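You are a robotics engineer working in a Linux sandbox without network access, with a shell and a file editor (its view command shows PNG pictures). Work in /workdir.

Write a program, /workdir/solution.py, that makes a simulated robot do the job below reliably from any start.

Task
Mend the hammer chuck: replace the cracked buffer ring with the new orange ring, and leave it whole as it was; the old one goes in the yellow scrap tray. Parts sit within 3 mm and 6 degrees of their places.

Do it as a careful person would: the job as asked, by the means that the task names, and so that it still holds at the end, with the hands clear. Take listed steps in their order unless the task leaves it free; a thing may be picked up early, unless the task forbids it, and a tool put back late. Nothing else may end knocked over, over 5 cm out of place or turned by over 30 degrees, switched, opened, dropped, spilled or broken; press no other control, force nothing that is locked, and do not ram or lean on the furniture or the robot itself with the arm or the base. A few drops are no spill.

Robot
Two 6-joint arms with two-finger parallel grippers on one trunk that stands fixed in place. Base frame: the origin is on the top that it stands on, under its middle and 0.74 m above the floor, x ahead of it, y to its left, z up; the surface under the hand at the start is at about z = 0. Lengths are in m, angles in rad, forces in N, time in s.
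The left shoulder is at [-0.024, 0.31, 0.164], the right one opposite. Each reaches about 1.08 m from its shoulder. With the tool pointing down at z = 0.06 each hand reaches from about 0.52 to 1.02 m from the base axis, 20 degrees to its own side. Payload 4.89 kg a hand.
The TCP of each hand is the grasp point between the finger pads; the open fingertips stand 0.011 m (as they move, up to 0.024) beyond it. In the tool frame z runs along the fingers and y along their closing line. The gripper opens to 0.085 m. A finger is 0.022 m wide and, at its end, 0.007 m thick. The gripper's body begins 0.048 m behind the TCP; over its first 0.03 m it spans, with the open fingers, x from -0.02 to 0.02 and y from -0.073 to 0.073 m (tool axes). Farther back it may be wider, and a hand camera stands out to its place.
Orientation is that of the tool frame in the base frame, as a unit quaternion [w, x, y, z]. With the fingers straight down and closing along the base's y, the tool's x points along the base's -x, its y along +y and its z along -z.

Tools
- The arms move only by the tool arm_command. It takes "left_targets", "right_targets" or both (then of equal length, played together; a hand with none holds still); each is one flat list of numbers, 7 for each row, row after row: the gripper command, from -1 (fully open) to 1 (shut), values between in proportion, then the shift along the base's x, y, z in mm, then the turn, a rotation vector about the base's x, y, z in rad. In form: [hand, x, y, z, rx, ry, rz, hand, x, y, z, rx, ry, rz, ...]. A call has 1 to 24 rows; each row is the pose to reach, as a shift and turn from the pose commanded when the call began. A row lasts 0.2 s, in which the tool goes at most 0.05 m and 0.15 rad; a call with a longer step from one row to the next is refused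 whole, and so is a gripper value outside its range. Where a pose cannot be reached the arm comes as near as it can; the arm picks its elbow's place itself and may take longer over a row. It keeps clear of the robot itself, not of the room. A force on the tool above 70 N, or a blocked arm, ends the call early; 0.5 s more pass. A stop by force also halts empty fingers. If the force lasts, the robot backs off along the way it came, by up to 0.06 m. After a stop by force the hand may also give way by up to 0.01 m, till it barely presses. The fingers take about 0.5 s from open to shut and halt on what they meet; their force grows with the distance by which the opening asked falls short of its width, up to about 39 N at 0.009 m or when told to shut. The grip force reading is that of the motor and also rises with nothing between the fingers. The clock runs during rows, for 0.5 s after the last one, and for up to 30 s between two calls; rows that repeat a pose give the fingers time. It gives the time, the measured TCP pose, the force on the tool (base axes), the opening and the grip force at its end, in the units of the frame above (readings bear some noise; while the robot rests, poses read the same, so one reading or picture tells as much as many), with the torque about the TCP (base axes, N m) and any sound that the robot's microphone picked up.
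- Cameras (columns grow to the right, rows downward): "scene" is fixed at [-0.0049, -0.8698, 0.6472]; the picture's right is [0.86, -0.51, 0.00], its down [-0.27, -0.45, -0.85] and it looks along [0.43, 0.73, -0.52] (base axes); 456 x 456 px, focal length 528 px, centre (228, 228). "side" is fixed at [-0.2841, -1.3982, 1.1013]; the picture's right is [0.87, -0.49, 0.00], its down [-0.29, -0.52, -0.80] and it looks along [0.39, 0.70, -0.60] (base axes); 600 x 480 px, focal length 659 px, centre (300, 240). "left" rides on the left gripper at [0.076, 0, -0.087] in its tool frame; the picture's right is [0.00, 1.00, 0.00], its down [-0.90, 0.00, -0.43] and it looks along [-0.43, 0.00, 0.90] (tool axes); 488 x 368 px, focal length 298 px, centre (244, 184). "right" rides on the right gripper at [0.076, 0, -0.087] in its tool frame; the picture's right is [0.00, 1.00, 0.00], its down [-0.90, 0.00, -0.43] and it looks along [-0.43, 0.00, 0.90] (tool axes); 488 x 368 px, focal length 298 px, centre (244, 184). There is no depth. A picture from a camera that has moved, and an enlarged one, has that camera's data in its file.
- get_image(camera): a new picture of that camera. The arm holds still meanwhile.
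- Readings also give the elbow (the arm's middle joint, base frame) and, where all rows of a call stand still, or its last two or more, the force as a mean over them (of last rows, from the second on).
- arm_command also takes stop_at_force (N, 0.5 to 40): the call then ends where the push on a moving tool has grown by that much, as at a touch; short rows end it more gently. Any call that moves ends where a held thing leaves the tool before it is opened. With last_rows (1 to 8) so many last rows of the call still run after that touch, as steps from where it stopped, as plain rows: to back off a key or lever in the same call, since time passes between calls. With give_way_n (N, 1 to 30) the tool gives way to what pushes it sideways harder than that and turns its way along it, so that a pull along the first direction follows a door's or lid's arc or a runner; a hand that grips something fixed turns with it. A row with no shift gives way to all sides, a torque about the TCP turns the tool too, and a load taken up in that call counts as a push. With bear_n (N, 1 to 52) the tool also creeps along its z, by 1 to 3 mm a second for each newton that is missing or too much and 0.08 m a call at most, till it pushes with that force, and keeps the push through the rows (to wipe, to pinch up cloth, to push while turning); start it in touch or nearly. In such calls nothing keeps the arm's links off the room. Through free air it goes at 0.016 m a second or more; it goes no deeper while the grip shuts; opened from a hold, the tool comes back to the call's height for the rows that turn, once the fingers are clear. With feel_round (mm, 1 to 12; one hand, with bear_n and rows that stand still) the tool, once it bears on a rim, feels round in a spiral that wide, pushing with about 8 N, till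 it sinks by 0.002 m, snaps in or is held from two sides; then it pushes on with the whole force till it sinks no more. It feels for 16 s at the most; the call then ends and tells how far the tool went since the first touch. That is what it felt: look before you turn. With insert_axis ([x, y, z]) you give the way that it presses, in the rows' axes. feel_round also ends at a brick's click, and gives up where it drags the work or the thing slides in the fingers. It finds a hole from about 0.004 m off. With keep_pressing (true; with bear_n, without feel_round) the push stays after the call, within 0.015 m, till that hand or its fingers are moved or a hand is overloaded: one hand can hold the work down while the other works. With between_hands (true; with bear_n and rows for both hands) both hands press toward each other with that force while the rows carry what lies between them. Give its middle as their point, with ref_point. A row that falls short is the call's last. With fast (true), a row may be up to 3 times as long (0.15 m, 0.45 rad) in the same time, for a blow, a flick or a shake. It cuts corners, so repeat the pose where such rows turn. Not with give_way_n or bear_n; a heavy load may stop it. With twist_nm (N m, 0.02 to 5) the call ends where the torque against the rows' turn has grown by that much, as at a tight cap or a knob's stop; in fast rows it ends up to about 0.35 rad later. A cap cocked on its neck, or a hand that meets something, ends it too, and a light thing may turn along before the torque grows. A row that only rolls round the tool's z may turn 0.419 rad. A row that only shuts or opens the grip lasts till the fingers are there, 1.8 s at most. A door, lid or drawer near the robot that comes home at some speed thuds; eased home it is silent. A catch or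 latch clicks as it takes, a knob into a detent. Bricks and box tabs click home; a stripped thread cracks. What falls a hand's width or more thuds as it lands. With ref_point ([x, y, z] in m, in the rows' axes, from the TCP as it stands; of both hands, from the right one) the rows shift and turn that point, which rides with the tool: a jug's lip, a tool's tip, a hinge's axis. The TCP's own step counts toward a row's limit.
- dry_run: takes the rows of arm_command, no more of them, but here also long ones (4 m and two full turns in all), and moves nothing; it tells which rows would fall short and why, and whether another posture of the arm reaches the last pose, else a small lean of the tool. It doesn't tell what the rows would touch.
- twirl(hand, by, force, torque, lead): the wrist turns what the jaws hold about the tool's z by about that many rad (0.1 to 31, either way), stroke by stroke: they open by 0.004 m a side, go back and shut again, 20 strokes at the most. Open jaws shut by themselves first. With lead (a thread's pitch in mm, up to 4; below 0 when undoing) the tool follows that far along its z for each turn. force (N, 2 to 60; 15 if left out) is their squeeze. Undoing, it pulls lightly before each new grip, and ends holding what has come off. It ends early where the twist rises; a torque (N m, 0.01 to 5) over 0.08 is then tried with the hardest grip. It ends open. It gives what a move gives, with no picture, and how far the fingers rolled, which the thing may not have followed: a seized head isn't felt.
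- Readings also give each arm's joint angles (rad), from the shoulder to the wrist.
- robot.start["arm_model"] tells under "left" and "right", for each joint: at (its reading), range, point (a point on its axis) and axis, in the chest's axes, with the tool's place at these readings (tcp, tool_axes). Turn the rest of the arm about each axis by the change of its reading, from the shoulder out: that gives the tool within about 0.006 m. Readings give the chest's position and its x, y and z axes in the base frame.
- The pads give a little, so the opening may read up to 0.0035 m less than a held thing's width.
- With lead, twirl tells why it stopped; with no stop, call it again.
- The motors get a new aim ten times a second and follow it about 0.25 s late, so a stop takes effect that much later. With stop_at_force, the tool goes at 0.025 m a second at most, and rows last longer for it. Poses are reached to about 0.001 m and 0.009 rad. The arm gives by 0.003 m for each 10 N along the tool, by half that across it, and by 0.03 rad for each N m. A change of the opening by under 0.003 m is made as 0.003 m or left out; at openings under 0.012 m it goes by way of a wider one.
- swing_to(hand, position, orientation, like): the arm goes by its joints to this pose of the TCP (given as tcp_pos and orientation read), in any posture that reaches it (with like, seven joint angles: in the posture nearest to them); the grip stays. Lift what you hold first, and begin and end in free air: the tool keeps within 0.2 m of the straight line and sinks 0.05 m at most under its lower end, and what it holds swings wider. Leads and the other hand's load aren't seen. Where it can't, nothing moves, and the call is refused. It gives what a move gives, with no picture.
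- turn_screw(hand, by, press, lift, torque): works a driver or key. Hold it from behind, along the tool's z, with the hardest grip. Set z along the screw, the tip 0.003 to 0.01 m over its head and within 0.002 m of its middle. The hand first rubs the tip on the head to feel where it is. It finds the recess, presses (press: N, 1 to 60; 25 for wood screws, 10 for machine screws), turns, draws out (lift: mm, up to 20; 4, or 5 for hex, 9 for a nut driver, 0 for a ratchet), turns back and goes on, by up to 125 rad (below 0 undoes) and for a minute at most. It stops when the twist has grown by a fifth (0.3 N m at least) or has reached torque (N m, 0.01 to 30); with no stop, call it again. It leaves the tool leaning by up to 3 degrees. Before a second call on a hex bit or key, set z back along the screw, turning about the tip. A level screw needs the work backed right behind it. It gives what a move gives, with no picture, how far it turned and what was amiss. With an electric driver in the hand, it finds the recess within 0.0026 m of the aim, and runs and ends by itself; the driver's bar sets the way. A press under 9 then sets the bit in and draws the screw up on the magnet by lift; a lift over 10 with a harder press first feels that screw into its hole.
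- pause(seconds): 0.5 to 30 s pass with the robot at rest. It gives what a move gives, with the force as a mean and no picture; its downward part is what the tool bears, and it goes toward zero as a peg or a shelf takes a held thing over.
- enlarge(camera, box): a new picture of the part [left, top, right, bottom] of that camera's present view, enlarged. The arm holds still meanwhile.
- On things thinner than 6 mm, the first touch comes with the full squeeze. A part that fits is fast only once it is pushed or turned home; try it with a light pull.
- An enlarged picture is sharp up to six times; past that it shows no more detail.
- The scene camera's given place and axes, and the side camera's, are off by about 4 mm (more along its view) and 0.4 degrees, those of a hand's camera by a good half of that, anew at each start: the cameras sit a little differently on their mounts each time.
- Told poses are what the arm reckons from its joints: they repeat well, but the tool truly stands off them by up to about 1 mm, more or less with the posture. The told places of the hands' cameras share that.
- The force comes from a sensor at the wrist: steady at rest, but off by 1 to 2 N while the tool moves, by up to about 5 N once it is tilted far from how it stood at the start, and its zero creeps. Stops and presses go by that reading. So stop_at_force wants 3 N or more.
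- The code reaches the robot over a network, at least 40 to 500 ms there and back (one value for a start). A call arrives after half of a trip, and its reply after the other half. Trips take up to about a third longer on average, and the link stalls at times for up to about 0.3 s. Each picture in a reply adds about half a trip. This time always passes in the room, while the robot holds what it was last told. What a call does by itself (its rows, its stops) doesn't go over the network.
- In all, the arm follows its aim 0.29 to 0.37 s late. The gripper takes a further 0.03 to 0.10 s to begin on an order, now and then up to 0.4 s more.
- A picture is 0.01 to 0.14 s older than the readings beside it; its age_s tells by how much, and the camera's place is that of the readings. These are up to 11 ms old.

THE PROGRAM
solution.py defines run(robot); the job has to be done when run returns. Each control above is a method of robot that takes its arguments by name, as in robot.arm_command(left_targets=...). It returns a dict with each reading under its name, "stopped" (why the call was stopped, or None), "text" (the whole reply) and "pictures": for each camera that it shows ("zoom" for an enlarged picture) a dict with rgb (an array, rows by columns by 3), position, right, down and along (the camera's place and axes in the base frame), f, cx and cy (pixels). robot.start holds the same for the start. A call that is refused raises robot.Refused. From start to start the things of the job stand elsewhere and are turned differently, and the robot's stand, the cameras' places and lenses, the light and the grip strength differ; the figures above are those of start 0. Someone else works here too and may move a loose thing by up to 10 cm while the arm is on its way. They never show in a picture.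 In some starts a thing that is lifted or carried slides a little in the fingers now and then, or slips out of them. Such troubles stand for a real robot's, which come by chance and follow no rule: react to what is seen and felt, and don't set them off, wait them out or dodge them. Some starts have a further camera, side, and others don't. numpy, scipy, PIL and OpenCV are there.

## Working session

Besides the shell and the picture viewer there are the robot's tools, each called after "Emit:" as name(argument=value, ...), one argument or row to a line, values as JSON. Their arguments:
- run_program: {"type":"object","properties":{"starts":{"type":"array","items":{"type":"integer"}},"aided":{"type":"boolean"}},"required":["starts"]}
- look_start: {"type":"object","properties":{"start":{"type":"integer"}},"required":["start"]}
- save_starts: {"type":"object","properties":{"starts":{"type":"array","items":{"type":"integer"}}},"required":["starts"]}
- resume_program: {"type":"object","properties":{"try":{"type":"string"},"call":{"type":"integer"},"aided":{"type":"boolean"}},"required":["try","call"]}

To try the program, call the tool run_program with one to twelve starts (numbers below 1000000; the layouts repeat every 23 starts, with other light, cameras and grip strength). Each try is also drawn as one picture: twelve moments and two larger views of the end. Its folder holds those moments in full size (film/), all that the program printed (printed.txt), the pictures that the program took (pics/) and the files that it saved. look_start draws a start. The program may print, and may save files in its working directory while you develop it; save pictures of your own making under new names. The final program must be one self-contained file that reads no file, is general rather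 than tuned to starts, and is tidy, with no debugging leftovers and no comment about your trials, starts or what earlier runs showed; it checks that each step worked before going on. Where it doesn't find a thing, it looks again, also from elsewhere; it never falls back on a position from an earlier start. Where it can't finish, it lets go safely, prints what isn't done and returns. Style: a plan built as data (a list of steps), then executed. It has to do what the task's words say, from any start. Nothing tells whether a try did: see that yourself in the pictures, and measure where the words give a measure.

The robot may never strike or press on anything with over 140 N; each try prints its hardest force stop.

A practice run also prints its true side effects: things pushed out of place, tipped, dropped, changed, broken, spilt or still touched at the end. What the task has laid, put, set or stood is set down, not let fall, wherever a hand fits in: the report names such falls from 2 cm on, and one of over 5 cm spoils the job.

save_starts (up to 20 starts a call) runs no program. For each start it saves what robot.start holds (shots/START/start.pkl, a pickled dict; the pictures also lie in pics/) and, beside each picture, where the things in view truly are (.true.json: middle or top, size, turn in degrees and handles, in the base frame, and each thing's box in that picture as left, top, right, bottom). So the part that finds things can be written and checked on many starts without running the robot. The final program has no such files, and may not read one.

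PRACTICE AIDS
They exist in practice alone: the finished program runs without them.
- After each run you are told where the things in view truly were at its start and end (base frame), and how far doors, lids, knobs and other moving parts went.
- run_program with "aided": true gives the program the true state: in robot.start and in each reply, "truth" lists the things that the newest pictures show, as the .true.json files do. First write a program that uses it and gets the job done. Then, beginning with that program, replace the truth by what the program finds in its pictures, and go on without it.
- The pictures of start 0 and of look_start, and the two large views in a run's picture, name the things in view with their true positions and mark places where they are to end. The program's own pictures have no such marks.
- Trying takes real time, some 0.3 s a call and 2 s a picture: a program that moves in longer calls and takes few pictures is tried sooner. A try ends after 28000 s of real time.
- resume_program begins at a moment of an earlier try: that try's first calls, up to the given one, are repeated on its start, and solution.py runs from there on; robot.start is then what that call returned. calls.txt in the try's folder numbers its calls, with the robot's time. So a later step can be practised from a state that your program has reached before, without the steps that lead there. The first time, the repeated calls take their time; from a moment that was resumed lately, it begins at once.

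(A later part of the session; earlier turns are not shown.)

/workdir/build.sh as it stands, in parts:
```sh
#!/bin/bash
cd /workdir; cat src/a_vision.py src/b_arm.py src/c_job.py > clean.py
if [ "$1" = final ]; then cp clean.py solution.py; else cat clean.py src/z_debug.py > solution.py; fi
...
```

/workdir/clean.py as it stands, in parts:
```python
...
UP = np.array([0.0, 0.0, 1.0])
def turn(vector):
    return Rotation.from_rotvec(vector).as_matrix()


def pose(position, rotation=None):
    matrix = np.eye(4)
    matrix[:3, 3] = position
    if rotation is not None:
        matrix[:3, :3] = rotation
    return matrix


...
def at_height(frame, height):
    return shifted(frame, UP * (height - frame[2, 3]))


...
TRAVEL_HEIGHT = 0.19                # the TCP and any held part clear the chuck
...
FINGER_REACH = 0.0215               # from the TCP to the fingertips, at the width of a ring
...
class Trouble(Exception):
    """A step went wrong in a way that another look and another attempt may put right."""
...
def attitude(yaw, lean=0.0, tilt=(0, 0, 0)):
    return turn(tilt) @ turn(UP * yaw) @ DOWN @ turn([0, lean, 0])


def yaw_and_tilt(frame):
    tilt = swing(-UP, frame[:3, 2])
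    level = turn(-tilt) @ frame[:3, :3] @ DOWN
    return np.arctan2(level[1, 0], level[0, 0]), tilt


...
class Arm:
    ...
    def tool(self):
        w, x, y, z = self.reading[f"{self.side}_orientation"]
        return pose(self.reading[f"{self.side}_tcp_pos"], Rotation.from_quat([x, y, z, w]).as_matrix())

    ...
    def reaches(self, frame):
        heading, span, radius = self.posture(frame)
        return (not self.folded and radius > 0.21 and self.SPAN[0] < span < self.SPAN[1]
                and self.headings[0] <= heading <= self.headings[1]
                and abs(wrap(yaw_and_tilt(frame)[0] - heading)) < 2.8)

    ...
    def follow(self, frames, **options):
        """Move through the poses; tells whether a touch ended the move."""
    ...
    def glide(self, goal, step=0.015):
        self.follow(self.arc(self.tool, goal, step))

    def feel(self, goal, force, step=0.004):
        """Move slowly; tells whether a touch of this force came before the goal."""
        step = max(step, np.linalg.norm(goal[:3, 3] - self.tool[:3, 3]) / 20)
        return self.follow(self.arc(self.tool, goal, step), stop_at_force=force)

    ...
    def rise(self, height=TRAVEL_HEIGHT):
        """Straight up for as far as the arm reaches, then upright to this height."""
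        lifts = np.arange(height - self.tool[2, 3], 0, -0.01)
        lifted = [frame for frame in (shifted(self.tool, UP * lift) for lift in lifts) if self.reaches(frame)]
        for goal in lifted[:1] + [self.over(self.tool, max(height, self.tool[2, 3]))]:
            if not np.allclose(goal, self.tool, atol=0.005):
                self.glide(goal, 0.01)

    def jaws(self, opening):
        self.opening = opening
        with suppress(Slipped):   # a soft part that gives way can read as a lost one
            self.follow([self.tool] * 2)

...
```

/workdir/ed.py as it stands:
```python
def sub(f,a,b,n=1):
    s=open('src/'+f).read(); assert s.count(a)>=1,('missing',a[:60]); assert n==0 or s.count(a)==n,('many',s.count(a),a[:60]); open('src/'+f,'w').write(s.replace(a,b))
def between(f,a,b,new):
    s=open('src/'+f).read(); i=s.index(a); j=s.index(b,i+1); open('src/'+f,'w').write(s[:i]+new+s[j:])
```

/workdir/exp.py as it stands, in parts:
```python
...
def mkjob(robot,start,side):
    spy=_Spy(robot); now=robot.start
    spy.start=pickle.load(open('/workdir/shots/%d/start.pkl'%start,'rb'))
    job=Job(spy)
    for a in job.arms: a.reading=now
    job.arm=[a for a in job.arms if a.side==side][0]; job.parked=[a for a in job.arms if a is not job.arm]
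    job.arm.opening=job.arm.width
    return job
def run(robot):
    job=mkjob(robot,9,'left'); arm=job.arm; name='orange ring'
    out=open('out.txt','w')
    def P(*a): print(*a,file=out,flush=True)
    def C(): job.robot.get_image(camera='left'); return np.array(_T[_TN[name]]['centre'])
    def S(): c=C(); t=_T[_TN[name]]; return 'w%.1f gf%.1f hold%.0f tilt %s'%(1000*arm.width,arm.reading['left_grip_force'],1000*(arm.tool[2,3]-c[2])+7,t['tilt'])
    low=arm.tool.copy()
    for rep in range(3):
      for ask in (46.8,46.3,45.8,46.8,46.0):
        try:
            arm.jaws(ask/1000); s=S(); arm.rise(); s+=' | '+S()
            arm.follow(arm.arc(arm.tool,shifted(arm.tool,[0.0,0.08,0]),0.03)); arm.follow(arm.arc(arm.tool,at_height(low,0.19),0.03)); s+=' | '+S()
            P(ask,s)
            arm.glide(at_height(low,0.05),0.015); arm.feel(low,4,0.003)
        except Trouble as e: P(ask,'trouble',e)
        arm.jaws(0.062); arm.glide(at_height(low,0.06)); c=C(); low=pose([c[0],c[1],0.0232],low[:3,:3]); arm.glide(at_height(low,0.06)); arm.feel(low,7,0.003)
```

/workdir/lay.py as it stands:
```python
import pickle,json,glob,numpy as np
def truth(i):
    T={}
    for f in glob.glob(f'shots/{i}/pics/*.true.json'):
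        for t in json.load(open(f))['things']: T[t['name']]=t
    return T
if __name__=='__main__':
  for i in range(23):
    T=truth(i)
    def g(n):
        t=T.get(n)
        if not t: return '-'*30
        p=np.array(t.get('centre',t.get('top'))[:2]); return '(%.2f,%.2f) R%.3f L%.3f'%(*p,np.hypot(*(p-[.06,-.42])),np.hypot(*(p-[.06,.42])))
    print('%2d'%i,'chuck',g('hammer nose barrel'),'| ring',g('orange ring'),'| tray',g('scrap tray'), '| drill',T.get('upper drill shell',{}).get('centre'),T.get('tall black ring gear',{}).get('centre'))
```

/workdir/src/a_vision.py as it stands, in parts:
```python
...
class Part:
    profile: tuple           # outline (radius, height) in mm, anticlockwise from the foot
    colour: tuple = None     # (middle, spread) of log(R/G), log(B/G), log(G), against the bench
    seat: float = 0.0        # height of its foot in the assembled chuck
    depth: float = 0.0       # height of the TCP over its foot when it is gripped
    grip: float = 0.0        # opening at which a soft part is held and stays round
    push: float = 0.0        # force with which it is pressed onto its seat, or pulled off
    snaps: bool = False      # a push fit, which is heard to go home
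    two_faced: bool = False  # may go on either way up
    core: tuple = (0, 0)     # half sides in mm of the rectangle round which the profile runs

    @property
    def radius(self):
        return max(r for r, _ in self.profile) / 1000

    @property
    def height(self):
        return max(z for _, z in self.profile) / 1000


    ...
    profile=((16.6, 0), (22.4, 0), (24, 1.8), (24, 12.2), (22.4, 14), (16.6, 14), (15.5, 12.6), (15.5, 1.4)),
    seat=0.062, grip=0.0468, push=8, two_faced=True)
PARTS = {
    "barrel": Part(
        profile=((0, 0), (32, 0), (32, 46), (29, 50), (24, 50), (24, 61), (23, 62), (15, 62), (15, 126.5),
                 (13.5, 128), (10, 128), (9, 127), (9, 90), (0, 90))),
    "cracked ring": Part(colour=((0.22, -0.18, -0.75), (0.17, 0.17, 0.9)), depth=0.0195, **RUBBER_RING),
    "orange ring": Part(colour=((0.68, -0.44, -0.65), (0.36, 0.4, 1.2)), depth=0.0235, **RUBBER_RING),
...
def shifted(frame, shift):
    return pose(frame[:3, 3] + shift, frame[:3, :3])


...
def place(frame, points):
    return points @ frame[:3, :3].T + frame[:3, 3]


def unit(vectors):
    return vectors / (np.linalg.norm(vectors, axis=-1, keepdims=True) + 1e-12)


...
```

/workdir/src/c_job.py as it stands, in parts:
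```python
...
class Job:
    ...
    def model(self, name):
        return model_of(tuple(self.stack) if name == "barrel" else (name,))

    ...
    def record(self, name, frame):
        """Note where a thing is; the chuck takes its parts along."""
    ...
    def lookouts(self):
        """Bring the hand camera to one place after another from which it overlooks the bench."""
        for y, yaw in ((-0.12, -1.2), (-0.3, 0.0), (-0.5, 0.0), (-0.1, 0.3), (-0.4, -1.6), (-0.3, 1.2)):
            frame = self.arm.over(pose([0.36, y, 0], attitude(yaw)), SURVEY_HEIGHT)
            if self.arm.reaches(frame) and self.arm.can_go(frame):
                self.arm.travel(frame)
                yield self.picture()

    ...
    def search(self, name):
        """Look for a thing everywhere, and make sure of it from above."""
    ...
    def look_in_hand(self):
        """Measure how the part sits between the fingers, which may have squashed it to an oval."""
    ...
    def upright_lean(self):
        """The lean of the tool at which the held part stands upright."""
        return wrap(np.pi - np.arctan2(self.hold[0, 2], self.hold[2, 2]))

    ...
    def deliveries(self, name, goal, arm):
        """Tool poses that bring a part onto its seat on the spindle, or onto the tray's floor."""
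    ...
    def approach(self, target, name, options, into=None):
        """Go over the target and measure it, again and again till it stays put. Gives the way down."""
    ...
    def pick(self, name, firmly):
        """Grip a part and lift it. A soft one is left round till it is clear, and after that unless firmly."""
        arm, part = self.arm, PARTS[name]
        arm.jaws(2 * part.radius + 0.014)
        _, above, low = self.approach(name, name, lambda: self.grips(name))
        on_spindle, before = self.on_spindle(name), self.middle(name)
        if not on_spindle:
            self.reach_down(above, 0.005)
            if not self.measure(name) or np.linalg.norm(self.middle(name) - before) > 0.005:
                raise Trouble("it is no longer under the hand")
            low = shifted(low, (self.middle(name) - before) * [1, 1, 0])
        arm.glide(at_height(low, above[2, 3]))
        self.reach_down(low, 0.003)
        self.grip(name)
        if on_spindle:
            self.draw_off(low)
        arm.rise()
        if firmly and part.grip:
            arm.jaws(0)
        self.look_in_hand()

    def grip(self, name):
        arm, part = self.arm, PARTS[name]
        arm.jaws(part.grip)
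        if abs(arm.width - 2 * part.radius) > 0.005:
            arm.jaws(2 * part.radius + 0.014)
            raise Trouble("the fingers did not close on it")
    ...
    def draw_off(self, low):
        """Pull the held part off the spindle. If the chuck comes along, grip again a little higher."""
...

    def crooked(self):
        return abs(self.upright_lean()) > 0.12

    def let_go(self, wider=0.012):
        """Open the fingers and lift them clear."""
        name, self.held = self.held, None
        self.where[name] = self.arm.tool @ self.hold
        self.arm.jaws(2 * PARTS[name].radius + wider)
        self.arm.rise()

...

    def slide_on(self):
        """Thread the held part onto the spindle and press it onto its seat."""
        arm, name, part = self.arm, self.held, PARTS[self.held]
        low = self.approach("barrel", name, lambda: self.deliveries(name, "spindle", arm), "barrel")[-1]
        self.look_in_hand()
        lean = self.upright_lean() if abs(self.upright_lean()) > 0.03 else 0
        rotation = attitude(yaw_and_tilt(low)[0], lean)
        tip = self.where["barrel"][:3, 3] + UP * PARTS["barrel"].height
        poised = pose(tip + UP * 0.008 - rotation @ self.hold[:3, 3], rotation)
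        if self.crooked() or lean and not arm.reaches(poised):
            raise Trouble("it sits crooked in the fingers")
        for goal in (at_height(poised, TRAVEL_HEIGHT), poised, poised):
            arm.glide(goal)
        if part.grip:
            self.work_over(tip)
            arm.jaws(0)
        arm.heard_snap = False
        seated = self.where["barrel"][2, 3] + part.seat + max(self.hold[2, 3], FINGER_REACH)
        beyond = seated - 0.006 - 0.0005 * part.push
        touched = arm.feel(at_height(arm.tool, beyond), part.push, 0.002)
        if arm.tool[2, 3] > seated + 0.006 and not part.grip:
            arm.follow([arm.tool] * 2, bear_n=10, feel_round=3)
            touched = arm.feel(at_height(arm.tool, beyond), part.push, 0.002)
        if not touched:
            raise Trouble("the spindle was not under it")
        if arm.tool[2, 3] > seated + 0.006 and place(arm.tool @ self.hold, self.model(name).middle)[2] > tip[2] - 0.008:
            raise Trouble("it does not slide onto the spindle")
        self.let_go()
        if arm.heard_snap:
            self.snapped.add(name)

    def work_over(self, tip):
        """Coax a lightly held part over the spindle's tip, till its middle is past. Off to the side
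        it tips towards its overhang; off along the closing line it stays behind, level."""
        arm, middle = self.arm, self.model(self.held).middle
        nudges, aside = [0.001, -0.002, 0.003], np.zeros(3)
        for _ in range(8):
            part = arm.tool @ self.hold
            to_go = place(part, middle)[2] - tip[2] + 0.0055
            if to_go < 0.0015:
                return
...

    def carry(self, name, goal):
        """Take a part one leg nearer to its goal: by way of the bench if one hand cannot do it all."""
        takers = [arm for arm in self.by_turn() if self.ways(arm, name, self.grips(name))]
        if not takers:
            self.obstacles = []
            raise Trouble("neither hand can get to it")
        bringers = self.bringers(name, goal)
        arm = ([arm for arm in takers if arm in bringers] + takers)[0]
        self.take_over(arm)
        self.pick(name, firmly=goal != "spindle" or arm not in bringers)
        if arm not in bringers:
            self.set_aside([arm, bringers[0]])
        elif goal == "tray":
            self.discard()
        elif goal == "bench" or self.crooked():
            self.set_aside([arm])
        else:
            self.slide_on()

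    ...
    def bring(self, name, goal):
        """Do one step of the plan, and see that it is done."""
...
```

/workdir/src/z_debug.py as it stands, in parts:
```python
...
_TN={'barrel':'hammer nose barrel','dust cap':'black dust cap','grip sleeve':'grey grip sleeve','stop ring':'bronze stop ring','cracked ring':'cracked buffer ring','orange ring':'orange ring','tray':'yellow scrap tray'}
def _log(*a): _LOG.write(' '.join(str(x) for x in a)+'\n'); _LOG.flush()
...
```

Emit:
resume_program(
  try="026_start9",
  call=164,
  aided=true,
)

```text
start 9: the program ran to its end; ended at 576 s after 212 calls; force stops 0; side effects: none; picture: runs/027_start9/film.png
truly, at the start (base frame, m): hammer nose barrel middle [0.402, -0.203, 0.064], turned -131.0 degrees; orange ring middle [0.278, -0.335, 0.007], turned -141.0 degrees; grey grip sleeve middle [0.402, -0.203, 0.083], turned -131.0 degrees; black dust cap middle [0.402, -0.203, 0.12], turned -131.0 degrees; scrap tray top [0.471, -0.37, 0.004], turned -90.0 degrees; hammer chuck leaflet middle [0.644, -0.255, 0.133], turned -90.0 degrees; short bronze ring gear middle [0.416, -0.6, 0.007], turned -90.0 degrees; tall black ring gear middle [0.326, -0.6, 0.01], turned -90.0 degrees; gearbox end cover middle [0.503, -0.6, 0.008], turned -90.0 degrees; upper drill shell middle [0.392, 0.118, 0.012], turned -90.0 degrees; gearbox housing middle [0.336, -0.72, 0.038], turned -90.0 degrees; large ball bearing middle [0.426, -0.73, 0.005], turned -90.0 degrees; yellow scrap tray middle [0.471, -0.37, 0.015], turned -90.0 degrees; grey terminal block middle [0.491, 0.215, 0.015], turned -90.0 degrees
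truly, at the end (base frame, m): hammer nose barrel middle [0.402, -0.203, 0.064], turned -131.0 degrees; orange ring middle [0.223, -0.171, 0.007], turned 44.0 degrees; bronze stop ring middle [0.365, -0.079, 0.005], turned -131.0 degrees; grey grip sleeve middle [0.466, -0.084, 0.025], turned -176.0 degrees; black dust cap middle [0.285, -0.151, 0.012], turned -132.0 degrees; cracked buffer ring middle [0.469, -0.372, 0.011], turned 20.0 degrees; scrap tray top [0.471, -0.37, 0.004], turned -90.0 degrees; yellow scrap tray middle [0.471, -0.37, 0.015], turned -90.0 degrees; drill battery middle [0.259, 0.165, 0.024], turned -90.0 degrees; upper drill shell middle [0.392, 0.118, 0.012], turned -90.0 degrees; hammer chuck leaflet middle [0.644, -0.255, 0.133], turned -90.0 degrees; tall black ring gear middle [0.326, -0.6, 0.01], turned -90.0 degrees
```

```bash
cd /workdir && cat $(ls -d runs/027*)/out.txt
```

```text
46.8 w47.7 gf1.1 hold23 tilt 0 | w47.7 gf0.8 hold28 tilt 1 | w47.7 gf0.8 hold31 tilt 1
46.3 w47.3 gf1.4 hold24 tilt 0 | w47.3 gf1.2 hold31 tilt 0 | w46.4 gf0.1 hold190 tilt 0
45.8 w45.1 gf1.8 hold24 tilt 0 | w45.1 gf1.2 hold23 tilt 0 | w45.1 gf1.8 hold24 tilt 0
46.8 w47.3 gf0.4 hold24 tilt 0 | w47.3 gf0.1 hold23 tilt 0 | w47.3 gf1.0 hold24 tilt 0
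46.0 w46.4 gf1.2 hold23 tilt 0 | w46.4 gf0.5 hold23 tilt 0 | w46.4 gf0.3 hold23 tilt 0
46.8 w47.7 gf0.6 hold23 tilt 0 | w47.7 gf0.8 hold22 tilt 0 | w47.7 gf0.7 hold23 tilt 0
46.3 w46.8 gf0.7 hold24 tilt 0 | w46.8 gf0.7 hold24 tilt 0 | w46.8 gf0.5 hold24 tilt 0
45.8 w46.0 gf1.3 hold24 tilt 0 | w46.0 gf0.9 hold24 tilt 0 | w46.0 gf1.4 hold24 tilt 0
46.8 w47.3 gf0.5 hold23 tilt 0 | w47.3 gf0.1 hold23 tilt 0 | w47.3 gf0.4 hold23 tilt 0
46.0 w46.4 gf0.6 hold23 tilt 0 | w46.4 gf0.8 hold23 tilt 0 | w46.4 gf0.6 hold22 tilt 1
46.8 w47.3 gf0.9 hold23 tilt 0 | w47.7 gf0.8 hold24 tilt 0 | w47.7 gf0.7 hold23 tilt 0
46.3 w46.8 gf0.9 hold23 tilt 0 | w46.8 gf1.0 hold23 tilt 0 | w46.8 gf0.3 hold23 tilt 0
45.8 w46.0 gf0.7 hold23 tilt 0 | w46.0 gf0.6 hold23 tilt 0 | w46.0 gf1.2 hold24 tilt 1
46.8 w47.3 gf0.7 hold23 tilt 0 | w47.3 gf0.6 hold23 tilt 0 | w47.3 gf0.5 hold23 tilt 0
46.0 w46.4 gf0.7 hold24 tilt 0 | w46.4 gf1.0 hold24 tilt 0 | w46.4 gf0.8 hold24 tilt 0
```

```bash
cd /workdir && for d in runs/021_start{1,3,4,12} runs/026_start*; do echo $d $(grep -h "^choose \['orange ring'\]" $d/log.txt | sed -E 's/.*yaw (\S+).*/\1/' | tr '\n' ' ') '|' $(grep -h -m1 "orange ring hold" $d/log.txt | cut -c34-60); done; python3 - <<'E'
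import sys; sys.path.insert(0,'src')
from lay import truth
print({i:truth(i)['orange ring']['yaw'] for i in (1,2,3,4,5,6,7,8,9,10,12)})
E
```

```text
runs/021_start1 -1.83 -1.83 | (-0.1 0.5 23.0) lean -0.9 w
runs/021_start3 -1.31 | (-0.1 -0.2 23.5) lean -0.7
runs/021_start4 -1.57 -1.57 | (0.0 -1.2 24.4) lean -0.2 w
runs/021_start12 0.26 0.26 0.26 0.26 | (-5.4 0.5 25.9) lean 28.4 w
runs/026_start1 -1.83 -1.83 | (-0.2 0.6 26.8) lean -0.3 w
runs/026_start10 -3.14 -3.14 | (-0.5 -0.6 28.2) lean -0.2
runs/026_start2 -0.02 0.00 1.02 1.31 1.31 1.31 1.31 | (-0.5 -0.3 28.1) lean -0.2
runs/026_start5 0.00 0.00 0.26 0.26 | (-3.8 0.1 26.9) lean 17.1 w
runs/026_start6 -1.57 -1.57 | (0.2 -1.1 28.1) lean -0.6 w
runs/026_start7 0.52 0.00 | (0.5 -0.2 28.0) lean -0.5 w
runs/026_start8 1.57 -0.79 | (0.2 0.1 24.0) lean -0.4 w4
runs/026_start9 -3.14 -3.14 | (-0.3 1.3 30.7) lean -0.7 w
{1: 86.0, 2: 60.0, 3: -161.0, 4: -45.0, 5: 131.0, 6: 131.0, 7: 109.0, 8: 162.0, 9: -141.0, 10: -121.0, 12: 62.0}
```

```bash
cd /workdir && python3 - <<'E'
s=open('exp.py').read()
s=s[:s.index('def run(robot)')]+'''def run(robot):
    job=mkjob(robot,9,'left'); arm=job.arm; name='orange ring'
    out=open('out.txt','w')
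    def P(*a): print(*a,file=out,flush=True)
    def C(): job.robot.get_image(camera='left'); return np.array(_T[_TN[name]]['centre'])
    def S(): c=C(); t=_T[_TN[name]]; return 'h%.0f/%s'%(1000*(arm.tool[2,3]-c[2])+7,t['tilt'])
    low=arm.tool.copy()
    for treat in ('','','','','squash','','','turn','',''):
        try:
            if treat=='squash': arm.jaws(0); arm.jaws(0.062)
            if treat=='turn': low=pose(low[:3,3],turn(UP*0.17)@low[:3,:3]); arm.glide(low)
            arm.jaws(.0468); s='%s w%.1f '%(treat,1000*arm.width)+S()
            for z in (0.04,0.08,0.19):
                arm.glide(at_height(low,z),0.01); s+=' '+S()
            job.robot.pause(seconds=3); s+=' wait '+S()
            P(s,_T[_TN[name]]['yaw'])
            arm.glide(at_height(low,0.05),0.015); arm.feel(low,4,0.003)
        except Trouble as e: P('trouble',e)
        arm.jaws(0.062); c=C(); low=pose([c[0],c[1],0.0232],low[:3,:3]); arm.glide(low)
'''
open('exp.py','w').write(s)
E
cat clean.py src/z_debug.py exp.py > solution.py; python3 -c "import ast;ast.parse(open('solution.py').read())" && echo ok
```

```text
ok
```

Emit:
resume_program(
  try="026_start9",
  call=164,
  aided=true,
)

```text
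start 9: the program ran to its end; ended at 446 s after 153 calls; force stops 0; side effects: none; picture: runs/028_start9/film.png
truly, at the start (base frame, m): hammer nose barrel middle [0.402, -0.203, 0.064], turned -131.0 degrees; orange ring middle [0.278, -0.335, 0.007], turned -141.0 degrees; grey grip sleeve middle [0.402, -0.203, 0.083], turned -131.0 degrees; black dust cap middle [0.402, -0.203, 0.12], turned -131.0 degrees; scrap tray top [0.471, -0.37, 0.004], turned -90.0 degrees; hammer chuck leaflet middle [0.644, -0.255, 0.133], turned -90.0 degrees; short bronze ring gear middle [0.416, -0.6, 0.007], turned -90.0 degrees; tall black ring gear middle [0.326, -0.6, 0.01], turned -90.0 degrees; gearbox end cover middle [0.503, -0.6, 0.008], turned -90.0 degrees; upper drill shell middle [0.392, 0.118, 0.012], turned -90.0 degrees; gearbox housing middle [0.336, -0.72, 0.038], turned -90.0 degrees; large ball bearing middle [0.426, -0.73, 0.005], turned -90.0 degrees; yellow scrap tray middle [0.471, -0.37, 0.015], turned -90.0 degrees; grey terminal block middle [0.491, 0.215, 0.015], turned -90.0 degrees
truly, at the end (base frame, m): hammer nose barrel middle [0.402, -0.203, 0.064], turned -131.0 degrees; orange ring middle [0.176, -0.066, 0.007], turned 122.0 degrees; bronze stop ring middle [0.365, -0.079, 0.005], turned -131.0 degrees; grey grip sleeve middle [0.466, -0.084, 0.025], turned -176.0 degrees; black dust cap middle [0.289, -0.146, 0.012], turned -149.0 degrees; cracked buffer ring middle [0.469, -0.372, 0.011], turned 20.0 degrees; scrap tray top [0.471, -0.37, 0.004], turned -90.0 degrees; drill battery middle [0.259, 0.165, 0.024], turned -90.0 degrees; upper drill shell middle [0.392, 0.118, 0.012], turned -90.0 degrees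; lower drill shell middle [0.337, 0.316, 0.018], turned -90.0 degrees; grey terminal block middle [0.491, 0.215, 0.015], turned -90.0 degrees; yellow scrap tray middle [0.471, -0.37, 0.015], turned -90.0 degrees
```

```bash
cd /workdir && cat $(ls -d runs/028*)/out.txt
```

```text
 w47.7 h23/0 h24/0 h25/0 h30/1 wait h30/1 -142.0
 w47.7 h23/0 h23/0 h23/0 h23/0 wait h23/0 -142.0
 w46.8 h24/0 h25/1 h28/0 h33/0 wait h33/0 -143.0
 w47.7 h24/0 h25/1 h29/1 h191/180 wait h191/180 88.0
squash w47.3 h23/180 h41/180 h80/180 h190/180 wait h190/180 90.0
 w47.3 h23/180 h40/180 h80/180 h190/180 wait h190/180 99.0
 w46.8 h23/180 h40/180 h80/180 h190/180 wait h190/180 120.0
turn w47.7 h23/180 h23/180 h23/180 h24/180 wait h24/180 123.0
 w47.7 h23/180 h23/180 h23/180 h23/180 wait h23/180 123.0
 w47.7 h23/180 h22/180 h23/180 h23/179 wait h23/179 122.0
```

```bash
cd /workdir && python3 - <<'E'
s=open('exp.py').read()
s=s[:s.index('def run(robot)')]+'''def run(robot):
    job=mkjob(robot,9,'left'); arm=job.arm; name='orange ring'
    out=open('out.txt','w')
    def P(*a): print(*a,file=out,flush=True)
    def C(): job.robot.get_image(camera='left'); return np.array(_T[_TN[name]]['centre'])
    def S(): c=C(); t=_T[_TN[name]]; return '%.0f'%(1000*(arm.tool[2,3]-c[2])+7)
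    low=arm.tool.copy()
    for dyaw,ask,step in ((0,46.8,.01),(0,46.8,.003),(0,46.8,.03),(0,46,.01),(0,45,.01),(0,46.8,.01),(0.13,46.8,.01),(0.13,46.8,.01),(0.3,46.8,.01)):
      s='dyaw %s ask %s step %s:'%(dyaw,ask,step)
      low=pose(low[:3,3],turn(UP*dyaw)@low[:3,:3]); arm.glide(low)
      for k in range(4):
        try:
            arm.jaws(ask/1000); s+='  w%.1f '%(1000*arm.width)
            arm.glide(at_height(low,0.085),step); s+=S()+'/%.1f'%arm.reading['left_grip_force']
            arm.feel(low,4,0.004)
        except Trouble as e: s+=' lost'
        arm.jaws(0.062); c=C(); low=pose([c[0],c[1],0.0232],low[:3,:3]); arm.glide(low)
      P(s,_T[_TN[name]]['yaw'])
'''
open('exp.py','w').write(s)
E
cat clean.py src/z_debug.py exp.py > solution.py; python3 -c "import ast;ast.parse(open('solution.py').read())" && echo ok
```

```text
ok
```

Emit:
resume_program(
  try="026_start9",
  call=164,
  aided=true,
)

```text
start 9: the program ran to its end; ended at 636 s after 261 calls; force stops 0; side effects: none; picture: runs/029_start9/film.png
truly, at the start (base frame, m): hammer nose barrel middle [0.402, -0.203, 0.064], turned -131.0 degrees; orange ring middle [0.278, -0.335, 0.007], turned -141.0 degrees; grey grip sleeve middle [0.402, -0.203, 0.083], turned -131.0 degrees; black dust cap middle [0.402, -0.203, 0.12], turned -131.0 degrees; scrap tray top [0.471, -0.37, 0.004], turned -90.0 degrees; hammer chuck leaflet middle [0.644, -0.255, 0.133], turned -90.0 degrees; short bronze ring gear middle [0.416, -0.6, 0.007], turned -90.0 degrees; tall black ring gear middle [0.326, -0.6, 0.01], turned -90.0 degrees; gearbox end cover middle [0.503, -0.6, 0.008], turned -90.0 degrees; upper drill shell middle [0.392, 0.118, 0.012], turned -90.0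 degrees; gearbox housing middle [0.336, -0.72, 0.038], turned -90.0 degrees; large ball bearing middle [0.426, -0.73, 0.005], turned -90.0 degrees; yellow scrap tray middle [0.471, -0.37, 0.015], turned -90.0 degrees; grey terminal block middle [0.491, 0.215, 0.015], turned -90.0 degrees
truly, at the end (base frame, m): hammer nose barrel middle [0.402, -0.203, 0.064], turned -131.0 degrees; orange ring middle [0.281, -0.337, 0.007], turned -142.0 degrees; bronze stop ring middle [0.365, -0.079, 0.005], turned -131.0 degrees; grey grip sleeve middle [0.466, -0.084, 0.025], turned -176.0 degrees; black dust cap middle [0.285, -0.155, 0.012], turned -131.0 degrees; cracked buffer ring middle [0.469, -0.372, 0.011], turned 20.0 degrees; scrap tray top [0.471, -0.37, 0.004], turned -90.0 degrees; yellow scrap tray middle [0.471, -0.37, 0.015], turned -90.0 degrees; tall black ring gear middle [0.326, -0.6, 0.01], turned -90.0 degrees; short bronze ring gear middle [0.416, -0.6, 0.007], turned -90.0 degrees; gearbox end cover middle [0.503, -0.6, 0.008], turned -90.0 degrees; hammer chuck leaflet middle [0.644, -0.255, 0.133], turned -90.0 degrees; gearbox housing middle [0.336, -0.72, 0.038], turned -90.0 degrees; large ball bearing middle [0.426, -0.73, 0.005], turned -90.0 degrees
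```

```bash
cd /workdir && cat $(ls -d runs/029*)/out.txt
```

```text
dyaw 0 ask 46.8 step 0.01:  w47.7 25/0.3  w47.7 23/0.3  w47.3 27/1.1  w47.3 26/1.0 -143.0
dyaw 0 ask 46.8 step 0.003:  w47.7 23/0.3  w46.8 31/0.3  w46.8 23/1.1  w47.3 24/0.8 -143.0
dyaw 0 ask 46.8 step 0.03:  w47.7 24/1.1  w47.7 23/0.1  w47.3 25/1.3  w47.3 27/0.4 -143.0
dyaw 0 ask 46 step 0.01:  w46.4 27/0.9  w46.8 26/1.4  w46.0 26/0.9  w46.8 26/0.8 -143.0
dyaw 0 ask 45 step 0.01:  w43.7 24/1.6  w45.1 24/1.5  w45.6 23/1.3  w43.7 23/2.1 -143.0
dyaw 0 ask 46.8 step 0.01:  w47.7 24/0.4  w47.3 26/0.8  w47.3 24/0.6  w47.7 24/1.6 -142.0
dyaw 0.13 ask 46.8 step 0.01:  w47.7 26/0.7  w47.3 24/1.1  w47.3 26/1.0  w47.7 25/0.8 -142.0
dyaw 0.13 ask 46.8 step 0.01:  w47.7 22/0.4  w47.3 26/1.5  w47.3 23/0.4  w47.7 26/1.4 -142.0
dyaw 0.3 ask 46.8 step 0.01:  w47.7 24/0.9  w47.3 23/0.8  w47.3 24/0.8  w47.7 23/0.9 -142.0
```

```bash
cd /workdir && python3 - <<'E'
from ed import *
f='c_job.py'
sub('a_vision.py','''    push: float = 0.0 ''','''    snug: float = 0.0        # how much narrower it is carried, where that grip is too light to trust
    push: float = 0.0 ''')
sub('a_vision.py','''seat=0.062, grip=0.0468, push=8''','''seat=0.062, grip=0.0468, snug=0.0034, push=8''')
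sub(f,'''        """Grip a part and lift it. A soft one is left round till it is clear, and after that unless firmly."""''',
'''        """Grip a part and lift it. A soft one is squashed only once it is clear, and only if firmly."""''')
sub(f,'''        self.grip(name)
        if on_spindle:
            self.draw_off(low)
        arm.rise()
        if firmly and part.grip:
            arm.jaws(0)
        self.look_in_hand()

    def grip(self, name):
        arm, part = self.arm, PARTS[name]
        arm.jaws(part.grip)
        if abs(arm.width - 2 * part.radius) > 0.005:
''','''        self.grip(name, part.grip if on_spindle else part.grip - part.snug)
        if on_spindle:
            self.draw_off(low)
        carrying = 0 if firmly else part.grip - part.snug
        if on_spindle and carrying < arm.opening:
            arm.jaws(carrying)
        arm.rise()
        if carrying < arm.opening:
            arm.jaws(carrying)
        self.look_in_hand()

    def grip(self, name, opening):
        arm, part = self.arm, PARTS[name]
        arm.jaws(opening)
        if not -0.005 - part.snug < arm.width - 2 * part.radius < 0.005:
''')
sub(f,'''        if on_spindle and carrying < arm.opening:
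            arm.jaws(carrying)
        arm.rise()
''','''        arm.rise()
''')
sub(f,'''        carrying = 0 if firmly else part.grip - part.snug
        arm.rise()
''','''        arm.rise()
        carrying = 0 if firmly else part.grip - part.snug
''')
sub(f,"                self.grip(name)\n","                self.grip(name, part.grip)\n")
between(f,"    def crooked(","    def let_go",'''    def check_hold(self):
        """See that the part sits well enough in the fingers to be threaded on."""
        self.look_in_hand()
        if abs(self.upright_lean()) > 0.12 or self.hold[2, 3] > PARTS[self.held].depth + 0.005:
            raise Trouble("it sits badly in the fingers")

''')
between(f,"    def slide_on(","    def carry(",'''    def slide_on(self):
        """Thread the held part onto the spindle and press it onto its seat."""
        arm, name, part = self.arm, self.held, PARTS[self.held]
        self.check_hold()
        low = self.approach("barrel", name, lambda: self.deliveries(name, "spindle", arm), "barrel")[-1]
        self.check_hold()
        rotation = attitude(yaw_and_tilt(low)[0], self.upright_lean() * (abs(self.upright_lean()) > 0.03))
        tip = self.where["barrel"][:3, 3] + UP * PARTS["barrel"].height
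        poised = pose(tip + UP * 0.008 - rotation @ self.hold[:3, 3], rotation)
        if not arm.reaches(poised):
            raise Trouble("it sits badly in the fingers")
        for goal in (at_height(poised, TRAVEL_HEIGHT), poised, poised):
            arm.glide(goal)
        if part.snug:
            arm.feel(shifted(poised, -UP * 0.009), 3, 0.0015)
            arm.jaws(part.grip)
        if part.grip:
            self.work_over(tip)
            arm.jaws(0)
        self.press_down(tip)

    def work_over(self, tip):
        """Coax a lightly held part over the spindle's tip, till its middle is past. Off to the side
        it tips towards its overhang; off along the closing line it stays behind, level."""
        arm, middle = self.arm, self.model(self.held).middle
        nudges, before = [0.001, -0.002, 0.003], self.hold[2, 3]
        for _ in range(9):
            self.look_in_hand()
            part = arm.tool @ self.hold
            to_go = place(part, middle)[2] - tip[2] + 0.0055
            slant = np.linalg.norm(part[:2, 2])
            if to_go < 0.0015 and slant < 0.075:
                return
            if slant > 0.4 or self.hold[2, 3] < 0.01:
                break
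            if slant > 0.06:
                aside = -unit(part[:3, 2] * [1, 1, 0]) * min(0.012 * slant, 0.002)
            elif before - self.hold[2, 3] > 0.0025 and nudges:
                aside = nudges.pop(0) * arm.tool[:3, 1]
            else:
                aside = np.zeros(3)
            step = np.clip(to_go, 0.002, 0.004 if aside.any() else 0.006 + max(0, part[2, 3] - tip[2]))
            before = self.hold[2, 3]
            arm.follow([shifted(arm.tool, aside - UP * down) for down in np.linspace(0, step, 8)], stop_at_force=6)
        raise Trouble("it does not go over the tip of the spindle")

    def press_down(self, tip):
        """Push the held part down the spindle and let it go; a hard one that stays on top is taken back."""
        arm, name, part = self.arm, self.held, PARTS[self.held]
        arm.heard_snap = False
        seated = self.where["barrel"][2, 3] + part.seat + max(self.hold[2, 3], FINGER_REACH)
        beyond = seated - 0.006 - 0.0005 * part.push
        touched = arm.feel(at_height(arm.tool, beyond), part.push, 0.002)
        if arm.tool[2, 3] > seated + 0.006 and not part.grip:
            arm.follow([arm.tool] * 2, bear_n=10, feel_round=3)
            touched = arm.feel(at_height(arm.tool, beyond), part.push, 0.002)
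            on_top = place(arm.tool @ self.hold, self.model(name).middle)[2] > tip[2] - 0.008
            if on_top and not arm.feel(at_height(arm.tool, TRAVEL_HEIGHT), 20):
                raise Trouble("it does not slide onto the spindle")
        if not touched:
            raise Trouble("the spindle was not under it")
        self.let_go()
        if arm.heard_snap:
            self.snapped.add(name)

''')
sub(f,'''        elif goal == "bench" or self.crooked():''','''        elif goal == "bench":''')
E
./build.sh; python3 - <<'E'
s=open('/workdir/exp.py').read()
s=s[:s.index('def run(robot)')]+'''def run(robot):
    job=mkjob(robot,9,'left'); arm=job.arm; name='orange ring'
    job.stack=['barrel']; job.record('barrel',pose([.402,-.203,0]))
    for n,p in (('stop ring',(.365,-.079)),('grip sleeve',(.466,-.084)),('dust cap',(.285,-.155)),('orange ring',(.278,-.335)),('tray',(.471,-.37))): job.record(n,pose([*p,0]))
    arm.rise(); list(islice(job.lookouts(),3)); P0=PARTS[name]
    for k in range(8):
        _log('=== trial',k)
        PARTS[name]=P0; job.bring(name,'spindle')
        _log('=== back')
        PARTS[name]=dataclasses.replace(P0,depth=0.0195); job.bring(name,'bench')
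'''
open('/workdir/exp.py','w').write(s)
E
cat clean.py src/z_debug.py exp.py > solution.py; python3 -c "import ast;ast.parse(open('solution.py').read())" && echo ok
```

```text
1352 solution.py
ok
```

Emit:
resume_program(
  try="026_start9",
  call=164,
  aided=true,
)

```text
start 9: the program ran to its end; ended at 970 s after 542 calls; force stops 0; side effects: none; picture: runs/030_start9/film.png
truly, at the start (base frame, m): hammer nose barrel middle [0.402, -0.203, 0.064], turned -131.0 degrees; orange ring middle [0.278, -0.335, 0.007], turned -141.0 degrees; grey grip sleeve middle [0.402, -0.203, 0.083], turned -131.0 degrees; black dust cap middle [0.402, -0.203, 0.12], turned -131.0 degrees; scrap tray top [0.471, -0.37, 0.004], turned -90.0 degrees; hammer chuck leaflet middle [0.644, -0.255, 0.133], turned -90.0 degrees; short bronze ring gear middle [0.416, -0.6, 0.007], turned -90.0 degrees; tall black ring gear middle [0.326, -0.6, 0.01], turned -90.0 degrees; gearbox end cover middle [0.503, -0.6, 0.008], turned -90.0 degrees; upper drill shell middle [0.392, 0.118, 0.012], turned -90.0 degrees; gearbox housing middle [0.336, -0.72, 0.038], turned -90.0 degrees; large ball bearing middle [0.426, -0.73, 0.005], turned -90.0 degrees; yellow scrap tray middle [0.471, -0.37, 0.015], turned -90.0 degrees; grey terminal block middle [0.491, 0.215, 0.015], turned -90.0 degrees
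truly, at the end (base frame, m): hammer nose barrel middle [0.404, -0.204, 0.064], turned -131.0 degrees; orange ring middle [0.289, -0.264, 0.007], turned -141.0 degrees; bronze stop ring middle [0.365, -0.079, 0.005], turned -131.0 degrees; grey grip sleeve middle [0.466, -0.084, 0.025], turned -176.0 degrees; black dust cap middle [0.285, -0.155, 0.012], turned -131.0 degrees; cracked buffer ring middle [0.469, -0.372, 0.011], turned 20.0 degrees; scrap tray top [0.471, -0.37, 0.004], turned -90.0 degrees; yellow scrap tray middle [0.471, -0.37, 0.015], turned -90.0 degrees; hammer chuck leaflet middle [0.644, -0.255, 0.133], turned -90.0 degrees; tall black ring gear middle [0.326, -0.6, 0.01], turned -90.0 degrees; short bronze ring gear middle [0.416, -0.6, 0.007], turned -90.0 degrees; upper drill shell middle [0.392, 0.118, 0.012], turned -90.0 degrees; gearbox end cover middle [0.503, -0.6, 0.008], turned -90.0 degrees
orange ring: it is not seen between the fingers
orange ring: it is not seen between the fingers
orange ring: it is not seen between the fingers
orange ring: it is not seen between the fingers
orange ring: the fingers are empty
```

```bash
cd /workdir && cat > holds.py <<'E'
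import re,glob,sys
for d in sorted(sum((glob.glob(f'runs/{a}_start*') for a in sys.argv[2:]),[]),key=lambda x:int(x.split('start')[-1])):
    out=[]; on=False; w=None
    for l in open(d+'/log.txt'):
        if l.startswith('==='): out.append('\n  '+l[4:-1])
        m=re.match(r"look_in_hand \[\] (.*?) hold \(\S+ \S+ (\S+)\) lean (\S+) w(\S+)",l)
        if m:
            on=bool(re.search(sys.argv[1],m[1]))
            if on: out.append('%.0f@%.0f'%(float(m[2]),float(m[3]))+('' if m[4]==w else '/w'+m[4])); w=m[4]
        m=re.match(r"(slide_on|pick|set_aside|discard) .*TROUBLE (.*)",l)
        if m and on: out.append('<'+m[2][:28]+'>')
        if on and re.match(r'slide_on \[\] \(',l): out.append('DONE')
    print(d[5:],' '.join(out))
E
python3 holds.py orange 030
```

```text
030_start9 
  trial 0 23@-1/w44.1 23@-1 23@-1 27@-1/w46.8 28@-1/w48.1 DONE 
  back 32@-1/w27.9 
  trial 1 24@-1/w44.1 24@-1 24@-1 30@-10/w47.7 30@-1 DONE 
  back 29@-4/w28.3 
  trial 2 23@-1/w44.1 23@-1 23@-0 <it is not seen between the f> 
  back 24@0/w28.3 
  trial 3 23@-1/w44.1 23@-1 23@-0 <it is not seen between the f> 
  back 26@1/w28.3 
  trial 4 23@-1/w44.1 23@-1 24@-1 <it is not seen between the f> 
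  back 21@-1/w28.3 
  trial 5 24@-1/w44.1 24@-1 24@-1 32@-1/w46.8 29@-2/w48.3 30@-8 29@1 DONE 
  back 24@-1/w28.3 
  trial 6 24@-1/w44.1 24@-0 24@-0 <it is not seen between the f> 
  back <the fingers are empty> 24@-2/w28.3 
  trial 7 23@-1/w44.1 23@-1 23@-1 30@-7/w47.7 30@-1 DONE 
  back 25@-1/w28.3
```

```bash
cd /workdir && python3 - <<'E'
from ed import *
sub('c_job.py','''            arm.feel(shifted(poised, -UP * 0.009), 3, 0.0015)
''','''            arm.feel(shifted(poised, -UP * 0.019), 12, 0.002)
''')
E
./build.sh; cat clean.py src/z_debug.py exp.py > solution.py
```

```text
1352 solution.py
```

Emit:
resume_program(
  try="026_start9",
  call=164,
  aided=true,
)

```text
start 9: the program ran to its end; ended at 1212 s after 696 calls; force stops 0; side effects: none; picture: runs/031_start9/film.png
truly, at the start (base frame, m): hammer nose barrel middle [0.402, -0.203, 0.064], turned -131.0 degrees; orange ring middle [0.278, -0.335, 0.007], turned -141.0 degrees; grey grip sleeve middle [0.402, -0.203, 0.083], turned -131.0 degrees; black dust cap middle [0.402, -0.203, 0.12], turned -131.0 degrees; scrap tray top [0.471, -0.37, 0.004], turned -90.0 degrees; hammer chuck leaflet middle [0.644, -0.255, 0.133], turned -90.0 degrees; short bronze ring gear middle [0.416, -0.6, 0.007], turned -90.0 degrees; tall black ring gear middle [0.326, -0.6, 0.01], turned -90.0 degrees; gearbox end cover middle [0.503, -0.6, 0.008], turned -90.0 degrees; upper drill shell middle [0.392, 0.118, 0.012], turned -90.0 degrees; gearbox housing middle [0.336, -0.72, 0.038], turned -90.0 degrees; large ball bearing middle [0.426, -0.73, 0.005], turned -90.0 degrees; yellow scrap tray middle [0.471, -0.37, 0.015], turned -90.0 degrees; grey terminal block middle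 [0.491, 0.215, 0.015], turned -90.0 degrees
truly, at the end (base frame, m): hammer nose barrel middle [0.405, -0.205, 0.064], turned -131.0 degrees; orange ring middle [0.289, -0.263, 0.007], turned -142.0 degrees; bronze stop ring middle [0.365, -0.079, 0.005], turned -131.0 degrees; grey grip sleeve middle [0.466, -0.084, 0.025], turned -176.0 degrees; black dust cap middle [0.285, -0.155, 0.012], turned -131.0 degrees; cracked buffer ring middle [0.469, -0.372, 0.011], turned 20.0 degrees; scrap tray top [0.471, -0.37, 0.004], turned -90.0 degrees; yellow scrap tray middle [0.471, -0.37, 0.015], turned -90.0 degrees; hammer chuck leaflet middle [0.644, -0.255, 0.133], turned -90.0 degrees; tall black ring gear middle [0.326, -0.6, 0.01], turned -90.0 degrees; short bronze ring gear middle [0.416, -0.6, 0.007], turned -90.0 degrees; upper drill shell middle [0.392, 0.118, 0.012], turned -90.0 degrees; gearbox end cover middle [0.503, -0.6, 0.008], turned -90.0 degrees
orange ring: it slipped out of the fingers
orange ring: it slipped out of the fingers
orange ring: it slipped out of the fingers
orange ring: it slipped out of the fingers
```

```bash
cd /workdir && python3 holds.py orange 031; grep -A1 "force': 12" runs/031_start9/log.txt | cut -c1-130
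```

```text
031_start9 
  trial 0 23@-0/w44.1 23@-0 24@-0 <it slipped out of the finger> 20@-0/w27.9 23@-1/w42.4 23@-1 23@-1 <it slipped out of the finger> 18@-1/w27.9 23@-1/w44.1 23@-1 23@-1 74@16/w47.3 74@-1 DONE 
  back 23@2/w28.3 
  trial 1 24@-0/w44.1 24@-0 24@0 19@-9/w48.1 20@-4 20@-0 DONE 
  back 26@-3/w28.3 
  trial 2 23@-1/w44.1 23@-1 23@-1 23@-8/w48.1 23@-6/w47.7 24@-2 DONE 
  back 21@-1/w28.3 
  trial 3 23@-1/w44.1 23@-1 23@-1 21@-0/w48.1 22@-0 DONE 
  back 28@-4/w27.9 
  trial 4 24@-1/w44.1 24@-1 24@-1 <it slipped out of the finger> 19@-4/w27.9 23@-1/w42.4 23@-1 24@-1 <it slipped out of the finger> 18@-1/w28.3 23@-1/w43.7 23@-1 23@-1 20@-12/w48.1 20@-4/w47.7 DONE 
  back 23@-2/w27.9 
  trial 5 24@-1/w44.1 24@-1 24@-0 30@0/w47.7 DONE 
  back 25@-2/w28.3 
  trial 6 23@-0/w44.1 23@-1 23@-0 25@-4/w48.1 DONE 
  back 25@-1/w28.3 
  trial 7 23@-1/w44.1 23@-1 23@-1 22@-9/w48.1 22@-4/w47.7 DONE 
  back 25@-2/w27.9
   #62 t314 l (401.8 -203.3 145.5) F [0.3, -0.4, 2.0] w44.1 gf2.3 {'stop_at_force': 12} stopped in row 9 (left hand): the held thi
slide_on [] TROUBLE it slipped out of the fingers
--
   #103 t370 l (402.7 -202.6 143.7) F [1.2, 0.0, 0.5] w42.4 gf3.0 {'stop_at_force': 12} stopped in row 10 (left hand): the held th
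slide_on [] TROUBLE it slipped out of the fingers
--
   #144 t428 l (402.1 -203.3 141.3) F [-0.3, 0.1, 3.2] w44.3 gf3.7 {'stop_at_force': 12}  
   #145 t429 l (402.1 -203.1 140.0) F [0.2, -0.2, 0.4] w47.3 gf0.0   
--
   #208 t514 l (402.8 -203.3 142.1) F [0.4, -0.6, 2.0] w44.3 gf2.2 {'stop_at_force': 12}  
   #209 t515 l (402.7 -203.3 140.6) F [0.0, 0.0, 0.3] w48.1 gf1.4   
--
   #274 t606 l (404.0 -203.3 141.8) F [-0.1, 0.3, 2.8] w44.7 gf3.2 {'stop_at_force': 12}  
   #275 t608 l (403.5 -203.2 140.6) F [0.2, 0.3, 0.1] w48.1 gf1.3   
--
   #338 t696 l (402.8 -204.9 140.6) F [0.4, 0.1, 2.4] w44.3 gf3.2 {'stop_at_force': 12}  
   #339 t698 l (402.9 -205.0 139.4) F [0.6, 0.4, 0.0] w48.1 gf2.4   
--
   #399 t783 l (403.9 -203.2 144.1) F [0.4, 0.3, 2.7] w44.1 gf3.4 {'stop_at_force': 12} stopped in row 9 (left hand): the held thi
slide_on [] TROUBLE it slipped out of the fingers
--
   #441 t841 l (403.5 -203.6 143.6) F [0.4, 0.2, 0.6] w42.8 gf4.0 {'stop_at_force': 12} stopped in row 10 (left hand): the held th
slide_on [] TROUBLE it slipped out of the fingers
--
   #482 t898 l (403.5 -203.7 140.8) F [-0.4, 0.0, 2.4] w44.1 gf2.4 {'stop_at_force': 12}  
   #483 t900 l (403.5 -203.6 140.6) F [0.3, -0.3, -0.1] w48.1 gf1.5   
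--
   #544 t987 l (404.1 -204.2 141.6) F [0.3, -0.2, 2.0] w44.3 gf3.2 {'stop_at_force': 12}  
   #545 t988 l (404.1 -204.4 140.5) F [0.9, -0.2, -0.2] w47.7 gf1.1   
--
   #602 t1071 l (404.0 -204.2 140.6) F [0.7, -0.1, 1.4] w44.3 gf2.8 {'stop_at_force': 12}  
   #603 t1072 l (404.2 -204.3 139.2) F [0.6, -0.1, -0.2] w48.1 gf1.3   
--
   #660 t1156 l (404.6 -203.8 140.6) F [1.0, -0.6, 1.7] w44.3 gf2.6 {'stop_at_force': 12}  
   #661 t1157 l (404.6 -203.7 140.2) F [1.3, -0.7, -0.1] w48.1 gf1.5   
```

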